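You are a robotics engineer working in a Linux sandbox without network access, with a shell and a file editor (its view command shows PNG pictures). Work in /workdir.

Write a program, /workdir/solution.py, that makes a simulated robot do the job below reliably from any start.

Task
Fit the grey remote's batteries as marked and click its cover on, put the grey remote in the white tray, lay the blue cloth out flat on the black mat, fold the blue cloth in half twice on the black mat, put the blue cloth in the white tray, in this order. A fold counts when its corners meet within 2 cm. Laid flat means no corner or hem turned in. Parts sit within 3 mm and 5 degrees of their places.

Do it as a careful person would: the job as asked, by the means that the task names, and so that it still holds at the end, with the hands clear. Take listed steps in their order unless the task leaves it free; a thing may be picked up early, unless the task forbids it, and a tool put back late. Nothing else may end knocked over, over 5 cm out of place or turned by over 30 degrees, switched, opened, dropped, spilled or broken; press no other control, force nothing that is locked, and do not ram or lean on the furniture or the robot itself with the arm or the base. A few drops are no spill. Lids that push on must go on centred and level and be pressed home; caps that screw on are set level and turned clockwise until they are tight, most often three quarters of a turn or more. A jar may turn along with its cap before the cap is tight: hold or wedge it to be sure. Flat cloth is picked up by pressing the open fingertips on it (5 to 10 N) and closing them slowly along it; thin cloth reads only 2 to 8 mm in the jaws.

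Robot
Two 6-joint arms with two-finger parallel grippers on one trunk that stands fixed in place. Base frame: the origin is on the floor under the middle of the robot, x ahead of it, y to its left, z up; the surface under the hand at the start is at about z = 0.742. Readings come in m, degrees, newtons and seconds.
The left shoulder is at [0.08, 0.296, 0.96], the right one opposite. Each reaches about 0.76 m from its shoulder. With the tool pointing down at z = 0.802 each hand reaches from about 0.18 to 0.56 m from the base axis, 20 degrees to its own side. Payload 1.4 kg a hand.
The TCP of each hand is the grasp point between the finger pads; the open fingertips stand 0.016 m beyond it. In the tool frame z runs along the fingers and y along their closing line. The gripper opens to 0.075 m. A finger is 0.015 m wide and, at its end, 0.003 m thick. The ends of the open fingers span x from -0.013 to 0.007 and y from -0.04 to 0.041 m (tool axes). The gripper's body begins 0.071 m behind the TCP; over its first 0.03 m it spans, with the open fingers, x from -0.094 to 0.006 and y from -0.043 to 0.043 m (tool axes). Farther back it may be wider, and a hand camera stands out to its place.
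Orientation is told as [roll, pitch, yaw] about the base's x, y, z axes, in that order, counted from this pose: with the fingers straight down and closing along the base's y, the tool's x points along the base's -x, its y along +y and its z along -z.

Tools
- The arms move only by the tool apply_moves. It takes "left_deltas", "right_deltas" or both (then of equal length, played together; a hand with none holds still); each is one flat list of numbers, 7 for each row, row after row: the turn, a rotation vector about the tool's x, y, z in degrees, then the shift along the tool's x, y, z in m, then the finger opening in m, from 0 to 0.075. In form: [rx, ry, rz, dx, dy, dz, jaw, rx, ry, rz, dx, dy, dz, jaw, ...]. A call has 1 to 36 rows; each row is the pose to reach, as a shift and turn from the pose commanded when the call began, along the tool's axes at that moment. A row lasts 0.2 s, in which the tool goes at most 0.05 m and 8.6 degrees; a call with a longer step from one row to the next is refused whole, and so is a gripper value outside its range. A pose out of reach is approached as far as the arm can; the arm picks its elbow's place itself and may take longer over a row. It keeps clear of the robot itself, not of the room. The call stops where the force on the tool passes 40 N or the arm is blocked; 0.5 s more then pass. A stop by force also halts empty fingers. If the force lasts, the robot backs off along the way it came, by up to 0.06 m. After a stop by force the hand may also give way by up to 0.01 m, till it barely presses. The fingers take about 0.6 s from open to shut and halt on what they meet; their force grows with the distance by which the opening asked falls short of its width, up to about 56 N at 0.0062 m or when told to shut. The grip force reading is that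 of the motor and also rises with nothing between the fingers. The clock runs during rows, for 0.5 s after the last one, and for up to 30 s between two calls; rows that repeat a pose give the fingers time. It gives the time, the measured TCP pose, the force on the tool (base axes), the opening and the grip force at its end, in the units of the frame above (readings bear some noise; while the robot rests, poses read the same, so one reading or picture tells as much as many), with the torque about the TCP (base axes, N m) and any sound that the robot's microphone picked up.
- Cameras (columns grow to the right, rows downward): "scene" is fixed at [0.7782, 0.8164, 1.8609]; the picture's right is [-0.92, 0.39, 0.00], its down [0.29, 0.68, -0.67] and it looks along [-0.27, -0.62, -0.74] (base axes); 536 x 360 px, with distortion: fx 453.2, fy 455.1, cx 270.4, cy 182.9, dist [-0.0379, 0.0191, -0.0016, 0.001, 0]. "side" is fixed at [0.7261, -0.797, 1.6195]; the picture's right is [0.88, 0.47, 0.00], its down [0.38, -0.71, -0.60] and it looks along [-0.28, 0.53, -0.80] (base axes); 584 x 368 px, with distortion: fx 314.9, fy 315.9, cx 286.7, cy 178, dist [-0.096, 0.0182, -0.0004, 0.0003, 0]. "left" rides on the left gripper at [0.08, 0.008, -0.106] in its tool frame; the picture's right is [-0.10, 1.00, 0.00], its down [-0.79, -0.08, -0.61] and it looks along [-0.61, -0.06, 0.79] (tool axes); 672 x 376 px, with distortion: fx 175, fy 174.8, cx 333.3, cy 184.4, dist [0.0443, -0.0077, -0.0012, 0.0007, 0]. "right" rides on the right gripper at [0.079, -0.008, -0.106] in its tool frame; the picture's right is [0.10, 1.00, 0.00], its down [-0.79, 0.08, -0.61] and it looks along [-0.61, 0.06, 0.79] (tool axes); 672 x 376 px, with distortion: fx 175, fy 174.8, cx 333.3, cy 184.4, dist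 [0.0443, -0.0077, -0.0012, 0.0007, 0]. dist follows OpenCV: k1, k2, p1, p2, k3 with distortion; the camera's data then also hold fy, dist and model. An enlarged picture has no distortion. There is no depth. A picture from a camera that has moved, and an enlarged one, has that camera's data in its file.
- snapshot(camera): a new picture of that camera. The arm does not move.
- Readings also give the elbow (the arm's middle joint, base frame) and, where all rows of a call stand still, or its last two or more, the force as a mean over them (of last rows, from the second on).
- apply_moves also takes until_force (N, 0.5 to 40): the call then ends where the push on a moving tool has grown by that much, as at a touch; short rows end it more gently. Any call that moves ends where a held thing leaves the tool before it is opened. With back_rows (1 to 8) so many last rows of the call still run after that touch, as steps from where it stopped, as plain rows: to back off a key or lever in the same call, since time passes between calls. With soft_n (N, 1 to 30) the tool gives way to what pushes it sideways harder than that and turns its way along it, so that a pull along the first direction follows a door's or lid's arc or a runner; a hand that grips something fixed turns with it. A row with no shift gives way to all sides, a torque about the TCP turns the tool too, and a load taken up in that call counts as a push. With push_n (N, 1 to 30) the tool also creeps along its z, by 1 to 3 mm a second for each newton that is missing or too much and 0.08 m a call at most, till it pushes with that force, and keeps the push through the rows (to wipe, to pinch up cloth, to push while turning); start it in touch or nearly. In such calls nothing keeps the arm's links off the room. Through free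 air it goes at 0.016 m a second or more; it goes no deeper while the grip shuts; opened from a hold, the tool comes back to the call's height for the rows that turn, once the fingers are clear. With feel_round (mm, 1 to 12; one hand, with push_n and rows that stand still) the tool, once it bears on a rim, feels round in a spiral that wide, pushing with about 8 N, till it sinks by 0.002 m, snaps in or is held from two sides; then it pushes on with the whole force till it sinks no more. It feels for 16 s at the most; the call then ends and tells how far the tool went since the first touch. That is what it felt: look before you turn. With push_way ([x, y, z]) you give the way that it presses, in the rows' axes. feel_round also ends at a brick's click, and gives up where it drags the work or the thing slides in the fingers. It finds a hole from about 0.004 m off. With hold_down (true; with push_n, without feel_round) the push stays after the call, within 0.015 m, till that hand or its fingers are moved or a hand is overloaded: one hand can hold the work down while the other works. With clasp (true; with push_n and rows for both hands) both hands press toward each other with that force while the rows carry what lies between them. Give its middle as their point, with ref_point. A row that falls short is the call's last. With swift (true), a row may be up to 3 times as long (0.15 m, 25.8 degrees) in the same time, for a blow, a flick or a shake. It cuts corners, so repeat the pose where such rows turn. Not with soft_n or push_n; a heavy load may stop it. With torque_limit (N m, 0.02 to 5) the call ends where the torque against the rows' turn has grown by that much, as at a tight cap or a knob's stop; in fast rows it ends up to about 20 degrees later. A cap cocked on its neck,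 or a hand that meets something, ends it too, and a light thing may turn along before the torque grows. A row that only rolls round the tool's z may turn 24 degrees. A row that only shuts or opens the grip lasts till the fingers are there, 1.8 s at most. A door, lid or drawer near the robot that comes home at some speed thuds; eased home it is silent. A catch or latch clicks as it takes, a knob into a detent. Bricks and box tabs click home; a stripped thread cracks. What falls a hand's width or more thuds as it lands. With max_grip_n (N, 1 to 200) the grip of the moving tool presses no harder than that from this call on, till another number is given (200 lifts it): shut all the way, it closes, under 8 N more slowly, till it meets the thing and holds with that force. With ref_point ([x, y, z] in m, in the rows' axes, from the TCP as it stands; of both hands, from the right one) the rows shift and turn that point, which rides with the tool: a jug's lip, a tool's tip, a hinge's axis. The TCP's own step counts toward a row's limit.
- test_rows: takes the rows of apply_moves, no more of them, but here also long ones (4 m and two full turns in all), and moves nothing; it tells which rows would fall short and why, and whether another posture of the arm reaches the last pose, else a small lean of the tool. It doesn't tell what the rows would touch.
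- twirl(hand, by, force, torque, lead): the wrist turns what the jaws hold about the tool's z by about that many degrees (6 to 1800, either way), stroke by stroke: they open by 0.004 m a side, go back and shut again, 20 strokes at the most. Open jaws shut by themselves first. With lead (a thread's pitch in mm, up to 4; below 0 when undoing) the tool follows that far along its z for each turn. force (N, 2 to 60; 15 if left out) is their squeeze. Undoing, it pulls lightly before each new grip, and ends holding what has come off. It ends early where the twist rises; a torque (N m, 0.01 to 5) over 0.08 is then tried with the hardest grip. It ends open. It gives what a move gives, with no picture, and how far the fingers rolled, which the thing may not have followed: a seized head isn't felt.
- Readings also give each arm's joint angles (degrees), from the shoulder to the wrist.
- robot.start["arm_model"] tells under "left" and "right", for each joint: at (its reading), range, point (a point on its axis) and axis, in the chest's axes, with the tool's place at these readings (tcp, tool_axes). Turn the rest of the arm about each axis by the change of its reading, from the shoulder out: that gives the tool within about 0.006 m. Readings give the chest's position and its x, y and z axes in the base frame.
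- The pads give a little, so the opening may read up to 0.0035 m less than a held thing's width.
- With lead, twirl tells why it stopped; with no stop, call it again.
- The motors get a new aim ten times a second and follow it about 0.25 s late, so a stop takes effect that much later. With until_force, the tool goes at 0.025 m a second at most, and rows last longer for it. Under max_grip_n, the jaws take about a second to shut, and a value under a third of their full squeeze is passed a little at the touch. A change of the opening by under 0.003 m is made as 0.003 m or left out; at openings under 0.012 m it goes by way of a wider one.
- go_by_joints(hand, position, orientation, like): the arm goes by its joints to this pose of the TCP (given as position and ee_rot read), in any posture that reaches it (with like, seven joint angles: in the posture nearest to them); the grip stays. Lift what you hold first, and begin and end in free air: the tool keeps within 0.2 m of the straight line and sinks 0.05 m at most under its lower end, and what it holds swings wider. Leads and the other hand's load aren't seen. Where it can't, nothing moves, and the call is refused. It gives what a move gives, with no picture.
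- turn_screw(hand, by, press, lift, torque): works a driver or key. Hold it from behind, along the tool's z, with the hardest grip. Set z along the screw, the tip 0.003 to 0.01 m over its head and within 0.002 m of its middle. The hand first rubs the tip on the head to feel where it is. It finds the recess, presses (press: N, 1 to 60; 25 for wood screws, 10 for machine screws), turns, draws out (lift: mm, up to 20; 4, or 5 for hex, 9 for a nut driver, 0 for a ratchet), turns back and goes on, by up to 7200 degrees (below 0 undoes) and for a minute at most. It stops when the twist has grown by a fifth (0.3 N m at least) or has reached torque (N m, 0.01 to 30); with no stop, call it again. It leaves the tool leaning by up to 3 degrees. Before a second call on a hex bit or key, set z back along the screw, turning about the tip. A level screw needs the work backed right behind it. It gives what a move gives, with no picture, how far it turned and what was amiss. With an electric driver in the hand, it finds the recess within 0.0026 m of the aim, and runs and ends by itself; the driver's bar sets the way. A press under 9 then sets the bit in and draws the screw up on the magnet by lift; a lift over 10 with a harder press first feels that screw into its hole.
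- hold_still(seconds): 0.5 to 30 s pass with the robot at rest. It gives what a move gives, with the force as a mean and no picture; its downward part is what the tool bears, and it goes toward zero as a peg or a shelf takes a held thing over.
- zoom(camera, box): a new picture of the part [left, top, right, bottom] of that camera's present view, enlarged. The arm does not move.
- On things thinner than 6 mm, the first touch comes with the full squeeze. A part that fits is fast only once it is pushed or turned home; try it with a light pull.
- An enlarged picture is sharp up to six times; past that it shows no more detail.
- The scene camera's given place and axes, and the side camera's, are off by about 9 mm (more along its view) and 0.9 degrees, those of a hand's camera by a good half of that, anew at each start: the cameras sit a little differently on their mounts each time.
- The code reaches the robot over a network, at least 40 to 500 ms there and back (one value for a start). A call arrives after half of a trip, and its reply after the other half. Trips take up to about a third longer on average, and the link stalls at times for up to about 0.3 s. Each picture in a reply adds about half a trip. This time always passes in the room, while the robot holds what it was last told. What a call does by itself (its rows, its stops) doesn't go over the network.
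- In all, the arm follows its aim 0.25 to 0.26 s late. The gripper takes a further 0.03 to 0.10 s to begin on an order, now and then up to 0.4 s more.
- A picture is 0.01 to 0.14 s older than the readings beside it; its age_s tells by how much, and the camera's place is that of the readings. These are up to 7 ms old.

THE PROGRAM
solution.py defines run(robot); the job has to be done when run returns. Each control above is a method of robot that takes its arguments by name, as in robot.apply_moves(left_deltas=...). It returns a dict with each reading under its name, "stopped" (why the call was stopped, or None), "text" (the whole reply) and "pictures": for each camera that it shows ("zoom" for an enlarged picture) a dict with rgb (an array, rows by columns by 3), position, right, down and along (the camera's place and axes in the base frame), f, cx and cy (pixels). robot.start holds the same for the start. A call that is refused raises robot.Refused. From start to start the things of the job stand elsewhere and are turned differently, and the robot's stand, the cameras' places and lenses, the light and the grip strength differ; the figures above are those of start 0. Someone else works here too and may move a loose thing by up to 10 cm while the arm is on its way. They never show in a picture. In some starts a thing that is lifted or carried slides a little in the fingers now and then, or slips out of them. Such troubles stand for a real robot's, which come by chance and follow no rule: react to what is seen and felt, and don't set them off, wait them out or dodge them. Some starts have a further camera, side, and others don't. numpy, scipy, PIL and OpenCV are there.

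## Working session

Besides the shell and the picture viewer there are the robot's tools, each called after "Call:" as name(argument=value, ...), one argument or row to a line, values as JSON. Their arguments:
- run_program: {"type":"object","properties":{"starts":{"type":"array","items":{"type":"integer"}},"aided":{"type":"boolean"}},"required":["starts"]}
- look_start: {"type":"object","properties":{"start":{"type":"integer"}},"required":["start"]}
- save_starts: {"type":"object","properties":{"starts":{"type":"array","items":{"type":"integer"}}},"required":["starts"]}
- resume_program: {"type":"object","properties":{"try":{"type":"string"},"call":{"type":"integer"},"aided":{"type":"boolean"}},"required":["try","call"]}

Start 0 reads:
t: 0.0
left_position: [0.3706, 0.2289, 0.9585]
left_ee_rot: [0.4, -0.2, -0.3]
left_contact_force: [-0.4, -0.3, -0.1]
left_ft_torque: [0.01, 0.0, -0.01]
left_finger_gap: 0.075
left_finger_force: 0.0
left_joint angles: [11.6, 19.7, 0.0, 86.3, 73.9, 90.5, 11.2]
left_elbow: [0.1672, 0.278, 1.2091]
right_position: [0.3155, -0.1038, 0.9589]
right_ee_rot: [0.1, -0.1, 0.9]
right_contact_force: [-0.5, 0.5, -0.5]
right_ft_torque: [-0.01, -0.04, 0.01]
right_finger_gap: 0.075
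right_finger_force: 0.1
right_joint angles: [33.3, 19.0, 0.0, 87.1, 73.8, 90.0, 32.4]
right_elbow: [0.149, -0.242, 1.2101]
chest position: [-0.0001, -0.0001, 0.96]
chest axes: [[1.0, -0.0002, 0.0], [0.0002, 1.0, 0.0], [0.0, 0.0, 1.0]]
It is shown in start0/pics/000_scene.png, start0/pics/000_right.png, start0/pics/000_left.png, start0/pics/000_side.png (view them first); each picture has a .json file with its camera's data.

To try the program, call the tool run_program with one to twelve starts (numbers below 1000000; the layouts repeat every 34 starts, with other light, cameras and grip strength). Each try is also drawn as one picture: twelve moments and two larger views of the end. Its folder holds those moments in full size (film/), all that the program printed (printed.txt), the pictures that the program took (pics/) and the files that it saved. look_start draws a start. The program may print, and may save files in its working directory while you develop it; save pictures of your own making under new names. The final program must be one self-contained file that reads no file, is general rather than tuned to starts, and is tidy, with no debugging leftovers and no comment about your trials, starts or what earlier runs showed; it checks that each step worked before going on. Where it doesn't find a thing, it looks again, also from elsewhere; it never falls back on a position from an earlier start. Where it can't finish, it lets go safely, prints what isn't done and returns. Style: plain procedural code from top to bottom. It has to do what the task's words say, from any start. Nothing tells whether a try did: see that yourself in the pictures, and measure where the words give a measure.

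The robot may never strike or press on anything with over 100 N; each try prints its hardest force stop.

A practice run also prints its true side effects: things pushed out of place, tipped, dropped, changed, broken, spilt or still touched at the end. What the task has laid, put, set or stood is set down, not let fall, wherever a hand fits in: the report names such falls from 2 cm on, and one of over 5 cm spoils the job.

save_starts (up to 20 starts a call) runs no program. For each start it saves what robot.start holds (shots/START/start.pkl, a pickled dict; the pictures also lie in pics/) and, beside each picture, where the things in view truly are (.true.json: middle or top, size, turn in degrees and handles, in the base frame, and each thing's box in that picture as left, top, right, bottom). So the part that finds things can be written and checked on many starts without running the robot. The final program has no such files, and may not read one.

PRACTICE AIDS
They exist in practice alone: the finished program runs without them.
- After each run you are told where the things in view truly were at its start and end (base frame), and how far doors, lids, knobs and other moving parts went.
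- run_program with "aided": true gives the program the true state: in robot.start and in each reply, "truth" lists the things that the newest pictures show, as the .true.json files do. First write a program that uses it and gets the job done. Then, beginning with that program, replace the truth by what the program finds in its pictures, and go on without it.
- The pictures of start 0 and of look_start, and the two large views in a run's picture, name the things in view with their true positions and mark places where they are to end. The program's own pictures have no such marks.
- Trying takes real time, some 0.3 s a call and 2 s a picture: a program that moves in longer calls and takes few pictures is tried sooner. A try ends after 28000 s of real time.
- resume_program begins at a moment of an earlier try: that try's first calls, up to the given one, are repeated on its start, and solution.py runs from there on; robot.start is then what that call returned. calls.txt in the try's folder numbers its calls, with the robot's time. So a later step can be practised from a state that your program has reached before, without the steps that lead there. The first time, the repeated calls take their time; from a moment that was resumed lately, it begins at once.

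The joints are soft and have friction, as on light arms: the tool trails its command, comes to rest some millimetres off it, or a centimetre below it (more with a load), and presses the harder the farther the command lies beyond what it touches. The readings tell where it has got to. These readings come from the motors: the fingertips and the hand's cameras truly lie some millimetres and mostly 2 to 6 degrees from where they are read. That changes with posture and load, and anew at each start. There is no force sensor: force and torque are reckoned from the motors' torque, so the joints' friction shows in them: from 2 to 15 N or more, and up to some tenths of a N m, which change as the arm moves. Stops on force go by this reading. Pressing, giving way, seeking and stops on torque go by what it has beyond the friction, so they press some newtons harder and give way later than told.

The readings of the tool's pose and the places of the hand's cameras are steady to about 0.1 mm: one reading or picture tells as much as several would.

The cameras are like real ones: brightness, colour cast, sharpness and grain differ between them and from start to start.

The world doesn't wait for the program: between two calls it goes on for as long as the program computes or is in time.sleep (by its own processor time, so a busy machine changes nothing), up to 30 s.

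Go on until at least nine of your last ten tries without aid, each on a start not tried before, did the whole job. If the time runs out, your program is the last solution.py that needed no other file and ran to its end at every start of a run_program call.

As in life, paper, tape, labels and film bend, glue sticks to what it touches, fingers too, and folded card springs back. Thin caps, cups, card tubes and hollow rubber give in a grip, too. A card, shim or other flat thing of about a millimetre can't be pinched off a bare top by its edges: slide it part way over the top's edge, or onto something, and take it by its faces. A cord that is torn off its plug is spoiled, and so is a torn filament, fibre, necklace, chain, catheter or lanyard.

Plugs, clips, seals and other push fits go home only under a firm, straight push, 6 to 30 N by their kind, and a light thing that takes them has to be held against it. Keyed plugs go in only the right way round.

```bash
cd /workdir; ls -laR . | head -60; nproc; free -g; python3 -c "import numpy, scipy, cv2, PIL; print(numpy.__version__, scipy.__version__, cv2.__version__, PIL.__version__)"; python3 --version; pip list 2>/dev/null
```

```text
.:
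total 16
drwxr-xr-x  4 agent agent 4096 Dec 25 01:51 .
drwxr-xr-x 22 root  root  4096 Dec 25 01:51 ..
drwxr-xr-x  2 agent agent 4096 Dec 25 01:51 pics
drwxr-xr-x  3 agent agent 4096 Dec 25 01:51 start0

./pics:
total 8
drwxr-xr-x 2 agent agent 4096 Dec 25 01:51 .
drwxr-xr-x 4 agent agent 4096 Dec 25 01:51 ..

./start0:
total 12
drwxr-xr-x 3 agent agent 4096 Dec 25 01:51 .
drwxr-xr-x 4 agent agent 4096 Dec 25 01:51 ..
drwxr-xr-x 2 agent agent 4096 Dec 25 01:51 pics

./start0/pics:
total 1376
drwxr-xr-x 2 agent agent   4096 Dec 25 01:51 .
drwxr-xr-x 3 agent agent   4096 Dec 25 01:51 ..
-rw-r--r-- 1 agent agent    278 Jan  1  1970 000_left.json
-rw-r--r-- 1 agent agent 396034 Jan  1  1970 000_left.png
-rw-r--r-- 1 agent agent    277 Jan  1  1970 000_right.json
-rw-r--r-- 1 agent agent 346050 Jan  1  1970 000_right.png
-rw-r--r-- 1 agent agent    276 Jan  1  1970 000_scene.json
-rw-r--r-- 1 agent agent 306875 Jan  1  1970 000_scene.png
-rw-r--r-- 1 agent agent    274 Jan  1  1970 000_side.json
-rw-r--r-- 1 agent agent 330253 Jan  1  1970 000_side.png
2
               total        used        free      shared  buff/cache   available
Mem:               3           0           3           0           0           3
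Swap:              0           0           0
2.3.5 1.16.1 4.12.0 12.3.0
Python 3.13.15
```

View /workdir/start0/pics/000_scene.png

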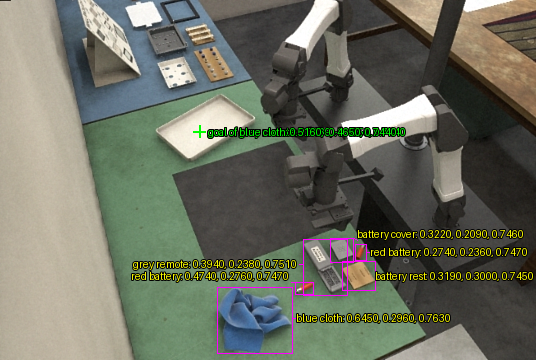

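View /workdir/start0/pics/000_side.png

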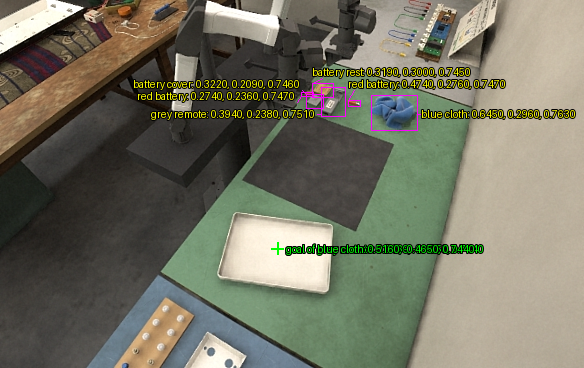

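View /workdir/start0/pics/000_left.png

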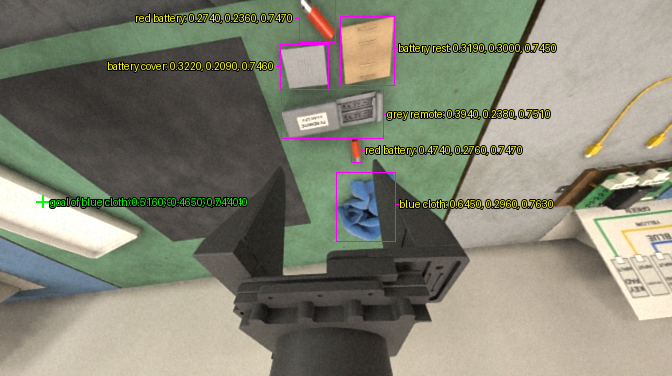

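View /workdir/start0/pics/000_right.png

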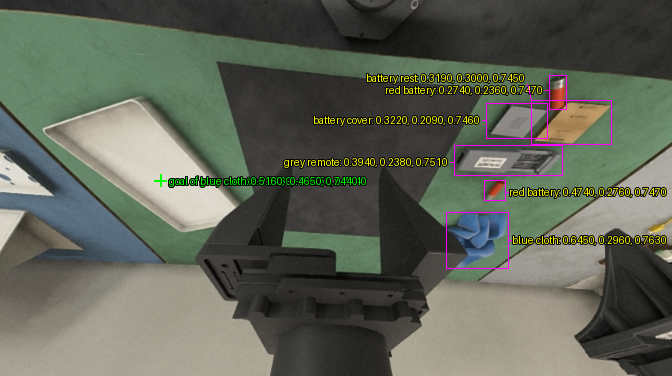

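Call:
save_starts(
  starts=[0,1,2,3,4,5,6,7,8,9,10,11,12,13,14,15,16,17,18,19],
)

```text
shots/0: start.pkl, pics/000_scene.true.json, pics/000_right.true.json, pics/000_left.true.json, pics/000_side.true.json
shots/1: start.pkl, pics/000_scene.true.json, pics/000_right.true.json, pics/000_left.true.json, pics/000_side.true.json
shots/2: start.pkl, pics/000_scene.true.json, pics/000_right.true.json, pics/000_left.true.json, pics/000_side.true.json
shots/3: start.pkl, pics/000_scene.true.json, pics/000_right.true.json, pics/000_left.true.json, pics/000_side.true.json
shots/4: start.pkl, pics/000_scene.true.json, pics/000_right.true.json, pics/000_left.true.json, pics/000_side.true.json
shots/5: start.pkl, pics/000_scene.true.json, pics/000_right.true.json, pics/000_left.true.json, pics/000_side.true.json
shots/6: start.pkl, pics/000_scene.true.json, pics/000_right.true.json, pics/000_left.true.json, pics/000_side.true.json
shots/7: start.pkl, pics/000_scene.true.json, pics/000_right.true.json, pics/000_left.true.json, pics/000_side.true.json
shots/8: start.pkl, pics/000_scene.true.json, pics/000_right.true.json, pics/000_left.true.json, pics/000_side.true.json
shots/9: start.pkl, pics/000_scene.true.json, pics/000_right.true.json, pics/000_left.true.json, pics/000_side.true.json
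shots/10: start.pkl, pics/000_scene.true.json, pics/000_right.true.json, pics/000_left.true.json, pics/000_side.true.json
shots/11: start.pkl, pics/000_scene.true.json, pics/000_right.true.json, pics/000_left.true.json, pics/000_side.true.json
shots/12: start.pkl, pics/000_scene.true.json, pics/000_right.true.json, pics/000_left.true.json, pics/000_side.true.json
shots/13: start.pkl, pics/000_scene.true.json, pics/000_right.true.json, pics/000_left.true.json, pics/000_side.true.json
shots/14: start.pkl, pics/000_scene.true.json, pics/000_right.true.json, pics/000_left.true.json, pics/000_side.true.json
shots/15: start.pkl, pics/000_scene.true.json, pics/000_right.true.json, pics/000_left.true.json, pics/000_side.true.json
shots/16: start.pkl, pics/000_scene.true.json, pics/000_right.true.json, pics/000_left.true.json, pics/000_side.true.json
shots/17: start.pkl, pics/000_scene.true.json, pics/000_right.true.json, pics/000_left.true.json, pics/000_side.true.json
shots/18: start.pkl, pics/000_scene.true.json, pics/000_right.true.json, pics/000_left.true.json, pics/000_side.true.json
shots/19: start.pkl, pics/000_scene.true.json, pics/000_right.true.json, pics/000_left.true.json, pics/000_side.true.json
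```

```bash
cd /workdir; cat start0/pics/*.json; ls -R shots | head -40
```

```text
{"position": [0.2896, 0.2364, 1.0648], "right": [0.1033, 0.9946, 0.0077], "down": [0.7848, -0.0863, 0.6138], "along": [0.6111, -0.0574, -0.7895], "f": 175.0, "cx": 333.3, "cy": 184.4, "fy": 174.8, "dist": [0.0443, -0.0077, -0.0012, 0.0007, 0], "model": "radial", "age_s": 0.034}{"position": [0.2359, -0.1129, 1.0646], "right": [-0.1133, 0.9936, 0.001], "down": [0.7857, 0.0889, 0.6122], "along": [0.6083, 0.0702, -0.7906], "f": 175.0, "cx": 333.3, "cy": 184.4, "fy": 174.8, "dist": [0.0443, -0.0077, -0.0012, 0.0007, 0], "model": "radial", "age_s": 0.026}{"position": [0.7782, 0.8164, 1.8609], "right": [-0.9195, 0.3931, 0.0], "down": [0.2902, 0.6787, -0.6747], "along": [-0.2652, -0.6204, -0.7381], "f": 453.2, "cx": 270.4, "cy": 182.9, "fy": 455.1, "dist": [-0.0379, 0.0191, -0.0016, 0.001, 0], "model": "radial", "age_s": 0.067}{"position": [0.7261, -0.797, 1.6195], "right": [0.881, 0.4732, 0.0], "down": [0.3794, -0.7064, -0.5976], "along": [-0.2828, 0.5264, -0.8018], "f": 314.9, "cx": 286.7, "cy": 178.0, "fy": 315.9, "dist": [-0.096, 0.0182, -0.0004, 0.0003, 0], "model": "radial", "age_s": 0.045}shots:
0
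1
10
11
12
13
14
15
16
17
18
19
2
3
4
5
6
7
8
9

shots/0:
pics
start.pkl

shots/0/pics:
000_left.json
000_left.png
000_left.true.json
000_right.json
000_right.png
000_right.true.json
000_scene.json
000_scene.png
000_scene.true.json
000_side.json
000_side.png
000_side.true.json
```

Call:
save_starts(
  starts=[20,21,22,23,24,25,26,27,28,29,30,31,32,33],
)

```text
shots/20: start.pkl, pics/000_scene.true.json, pics/000_right.true.json, pics/000_left.true.json, pics/000_side.true.json
shots/21: start.pkl, pics/000_scene.true.json, pics/000_right.true.json, pics/000_left.true.json, pics/000_side.true.json
shots/22: start.pkl, pics/000_scene.true.json, pics/000_right.true.json, pics/000_left.true.json, pics/000_side.true.json
shots/23: start.pkl, pics/000_scene.true.json, pics/000_right.true.json, pics/000_left.true.json, pics/000_side.true.json
shots/24: start.pkl, pics/000_scene.true.json, pics/000_right.true.json, pics/000_left.true.json, pics/000_side.true.json
shots/25: start.pkl, pics/000_scene.true.json, pics/000_right.true.json, pics/000_left.true.json, pics/000_side.true.json
shots/26: start.pkl, pics/000_scene.true.json, pics/000_right.true.json, pics/000_left.true.json, pics/000_side.true.json
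shots/27: start.pkl, pics/000_scene.true.json, pics/000_right.true.json, pics/000_left.true.json, pics/000_side.true.json
shots/28: start.pkl, pics/000_scene.true.json, pics/000_right.true.json, pics/000_left.true.json, pics/000_side.true.json
shots/29: start.pkl, pics/000_scene.true.json, pics/000_right.true.json, pics/000_left.true.json, pics/000_side.true.json
shots/30: start.pkl, pics/000_scene.true.json, pics/000_right.true.json, pics/000_left.true.json, pics/000_side.true.json
shots/31: start.pkl, pics/000_scene.true.json, pics/000_right.true.json, pics/000_left.true.json, pics/000_side.true.json
shots/32: start.pkl, pics/000_scene.true.json, pics/000_right.true.json, pics/000_left.true.json, pics/000_side.true.json
shots/33: start.pkl, pics/000_scene.true.json, pics/000_right.true.json, pics/000_left.true.json, pics/000_side.true.json
```

```bash
cd /workdir; cat shots/0/pics/000_scene.true.json; echo; cat shots/0/pics/000_left.true.json; echo; python3 -c "
import pickle, pprint
d=pickle.load(open('shots/0/start.pkl','rb'))
for k,v in d.items():
    if k=='pictures':
        for c,p in v.items():
            print(c,{kk:(vv.shape if hasattr(vv,'shape') else vv) for kk,vv in p.items()})
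    else: print(k,repr(v))
"
```

```text
{"time_s": 0.0, "things": [{"name": "grey remote", "centre": [0.394, 0.238, 0.751], "size": [0.17, 0.048, 0.022], "yaw": -89.0, "tilt": 0, "foot_top_z": [0.74, 0.762], "box": [303, 239, 347, 295]}, {"name": "red battery", "centre": [0.274, 0.236, 0.747], "size": [0.05, 0.014, 0.015], "yaw": -140.0, "tilt": 0, "foot_top_z": [0.74, 0.754], "box": [355, 244, 366, 260]}, {"name": "red battery", "centre": [0.474, 0.276, 0.747], "size": [0.05, 0.014, 0.015], "yaw": 5.0, "tilt": 0, "foot_top_z": [0.74, 0.754], "box": [295, 282, 313, 294]}, {"name": "battery cover", "centre": [0.322, 0.209, 0.746], "size": [0.061, 0.048, 0.012], "yaw": -93.0, "tilt": 0, "foot_top_z": [0.74, 0.751], "box": [330, 238, 353, 262]}, {"name": "white tray", "top": [0.516, -0.465, 0.744], "size": [0.198, 0.298], "yaw": -70.0}, {"name": "blue cloth", "centre": [0.645, 0.296, 0.763], "corners": [[0.732, 0.347, 0.747], [0.549, 0.357, 0.741], [0.558, 0.257, 0.741], [0.688, 0.22, 0.741]], "top_z": 0.81, "own_corners": [[0.549, 0.357, 0.741], [0.558, 0.257, 0.741], [0.701, 0.225, 0.746], [0.655, 0.39, 0.741]], "lies_open": 0.23, "box": [217, 287, 292, 353]}, {"name": "black mat", "top": [0.486, -0.08, 0.742], "size": [0.42, 0.42], "yaw": -90.0}, {"name": "battery rest", "centre": [0.319, 0.3, 0.745], "size": [0.07, 0.066, 0.011], "yaw": -90.0, "tilt": 0, "foot_top_z": [0.74, 0.751], "box": [342, 261, 375, 290]}]}
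{"time_s": 0.0, "things": [{"name": "grey remote", "centre": [0.394, 0.238, 0.751], "size": [0.17, 0.048, 0.022], "yaw": -89.0, "tilt": 0, "foot_top_z": [0.74, 0.762], "box": [281, 89, 383, 138]}, {"name": "red battery", "centre": [0.274, 0.236, 0.747], "size": [0.05, 0.014, 0.015], "yaw": -140.0, "tilt": 0, "foot_top_z": [0.74, 0.754], "box": [299, -6, 335, 42]}, {"name": "red battery", "centre": [0.474, 0.276, 0.747], "size": [0.05, 0.014, 0.015], "yaw": 5.0, "tilt": 0, "foot_top_z": [0.74, 0.754], "box": [351, 138, 361, 162]}, {"name": "battery cover", "centre": [0.322, 0.209, 0.746], "size": [0.061, 0.048, 0.012], "yaw": -93.0, "tilt": 0, "foot_top_z": [0.74, 0.751], "box": [280, 44, 328, 89]}, {"name": "white tray", "top": [0.516, -0.465, 0.744], "size": [0.198, 0.298], "yaw": -70.0}, {"name": "blue cloth", "centre": [0.645, 0.296, 0.763], "corners": [[0.732, 0.347, 0.747], [0.549, 0.357, 0.741], [0.558, 0.257, 0.741], [0.688, 0.22, 0.741]], "top_z": 0.81, "own_corners": [[0.549, 0.357, 0.741], [0.558, 0.257, 0.741], [0.701, 0.225, 0.746], [0.655, 0.39, 0.741]], "lies_open": 0.23, "box": [336, 172, 395, 241]}, {"name": "black mat", "top": [0.486, -0.08, 0.742], "size": [0.42, 0.42], "yaw": -90.0}, {"name": "battery rest", "centre": [0.319, 0.3, 0.745], "size": [0.07, 0.066, 0.011], "yaw": -90.0, "tilt": 0, "foot_top_z": [0.74, 0.751], "box": [340, 16, 394, 85]}]}
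stopped None
text 't: 0.0\nleft_position: [0.3706, 0.2289, 0.9585]\nleft_ee_rot: [0.4, -0.2, -0.3]\nleft_contact_force: [-0.4, -0.3, -0.1]\nleft_ft_torque: [0.01, 0.0, -0.01]\nleft_finger_gap: 0.075\nleft_finger_force: 0.0\nleft_joint angles: [11.6, 19.7, 0.0, 86.3, 73.9, 90.5, 11.2]\nleft_elbow: [0.1672, 0.278, 1.2091]\nright_position: [0.3155, -0.1038, 0.9589]\nright_ee_rot: [0.1, -0.1, 0.9]\nright_contact_force: [-0.5, 0.5, -0.5]\nright_ft_torque: [-0.01, -0.04, 0.01]\nright_finger_gap: 0.075\nright_finger_force: 0.1\nright_joint angles: [33.3, 19.0, 0.0, 87.1, 73.8, 90.0, 32.4]\nright_elbow: [0.149, -0.242, 1.2101]\nchest position: [-0.0001, -0.0001, 0.96]\nchest axes: [[1.0, -0.0002, 0.0], [0.0002, 1.0, 0.0], [0.0, 0.0, 1.0]]'
t 0.0
left_position [0.3706, 0.2289, 0.9585]
left_ee_rot [0.4, -0.2, -0.3]
left_contact_force [-0.4, -0.3, -0.1]
left_ft_torque [0.01, 0.0, -0.01]
left_finger_gap 0.075
left_finger_force 0.0
left_joint angles [11.6, 19.7, 0.0, 86.3, 73.9, 90.5, 11.2]
left_elbow [0.1672, 0.278, 1.2091]
right_position [0.3155, -0.1038, 0.9589]
right_ee_rot [0.1, -0.1, 0.9]
right_contact_force [-0.5, 0.5, -0.5]
right_ft_torque [-0.01, -0.04, 0.01]
right_finger_gap 0.075
right_finger_force 0.1
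right_joint angles [33.3, 19.0, 0.0, 87.1, 73.8, 90.0, 32.4]
right_elbow [0.149, -0.242, 1.2101]
chest position [-0.0001, -0.0001, 0.96]
chest axes [[1.0, -0.0002, 0.0], [0.0002, 1.0, 0.0], [0.0, 0.0, 1.0]]
scene {'position': (3,), 'right': (3,), 'down': (3,), 'along': (3,), 'f': 453.2, 'cx': 270.4, 'cy': 182.9, 'fy': 455.1, 'dist': (5,), 'model': 'radial', 'age_s': 0.067, 'rgb': (360, 536, 3)}
right {'position': (3,), 'right': (3,), 'down': (3,), 'along': (3,), 'f': 175.0, 'cx': 333.3, 'cy': 184.4, 'fy': 174.8, 'dist': (5,), 'model': 'radial', 'age_s': 0.026, 'rgb': (376, 672, 3)}
left {'position': (3,), 'right': (3,), 'down': (3,), 'along': (3,), 'f': 175.0, 'cx': 333.3, 'cy': 184.4, 'fy': 174.8, 'dist': (5,), 'model': 'radial', 'age_s': 0.034, 'rgb': (376, 672, 3)}
side {'position': (3,), 'right': (3,), 'down': (3,), 'along': (3,), 'f': 314.9, 'cx': 286.7, 'cy': 178.0, 'fy': 315.9, 'dist': (5,), 'model': 'radial', 'age_s': 0.045, 'rgb': (368, 584, 3)}
arm_model {'left': {'at': [11.58, 19.69, 0.0, 86.27, 73.91, 90.46, 11.25], 'range': [[-148.0, 173.0], [-88.0, 118.0], [0.0, 0.0], [2.0, 175.0], [-88.0, 88.0], [2.0, 178.0], [-118.0, 118.0]], 'point': [[0.06, 0.3, -0.0409], [0.0796, 0.296, 0.0], [0.0796, 0.296, 0.0], [0.1667, 0.2781, 0.2486], [0.4136, 0.2275, 0.2389], [0.4525, 0.2196, 0.165], [0.4139, 0.2278, 0.1296]], 'axis': [[0.0, 0.0, -1.0], [0.2007, 0.9796, 0.0], [0.0, 0.0, 0.0], [0.2007, 0.9796, 0.0], [0.2007, 0.9796, 0.0], [0.9796, -0.2007, 0.0023], [-0.0038, -0.0073, 1.0]], 'slides': [False, False, False, False, False, False, False], 'tcp': [0.3704, 0.229, -0.0016], 'tool_axes': [[-1.0, 0.0058, -0.0038], [0.0058, 1.0, 0.0074], [0.0038, 0.0073, -1.0]]}, 'right': {'at': [33.32, 19.01, 0.0, 87.11, 73.8, 89.98, 32.37], 'range': [[-148.0, 173.0], [-88.0, 118.0], [0.0,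 0.0], [2.0, 175.0], [-88.0, 88.0], [2.0, 178.0], [-118.0, 118.0]], 'point': [[0.06, -0.3, -0.0409], [0.0767, -0.289, 0.0], [0.0767, -0.289, 0.0], [0.1486, -0.2418, 0.2496], [0.3592, -0.1033, 0.2392], [0.3923, -0.0816, 0.1653], [0.3593, -0.1033, 0.1299]], 'axis': [[0.0, 0.0, 1.0], [-0.5493, 0.8356, 0.0], [0.0, 0.0, 0.0], [-0.5493, 0.8356, 0.0], [-0.5493, 0.8356, 0.0], [-0.8356, -0.5493, -0.0013], [0.0009, 0.001, -1.0]], 'slides': [False, False, False, False, False, False, False], 'tcp': [0.3154, -0.1039, -0.0011], 'tool_axes': [[-0.9999, -0.0165, -0.001], [-0.0165, 0.9999, 0.0009], [0.0009, 0.001, -1.0]]}}
```

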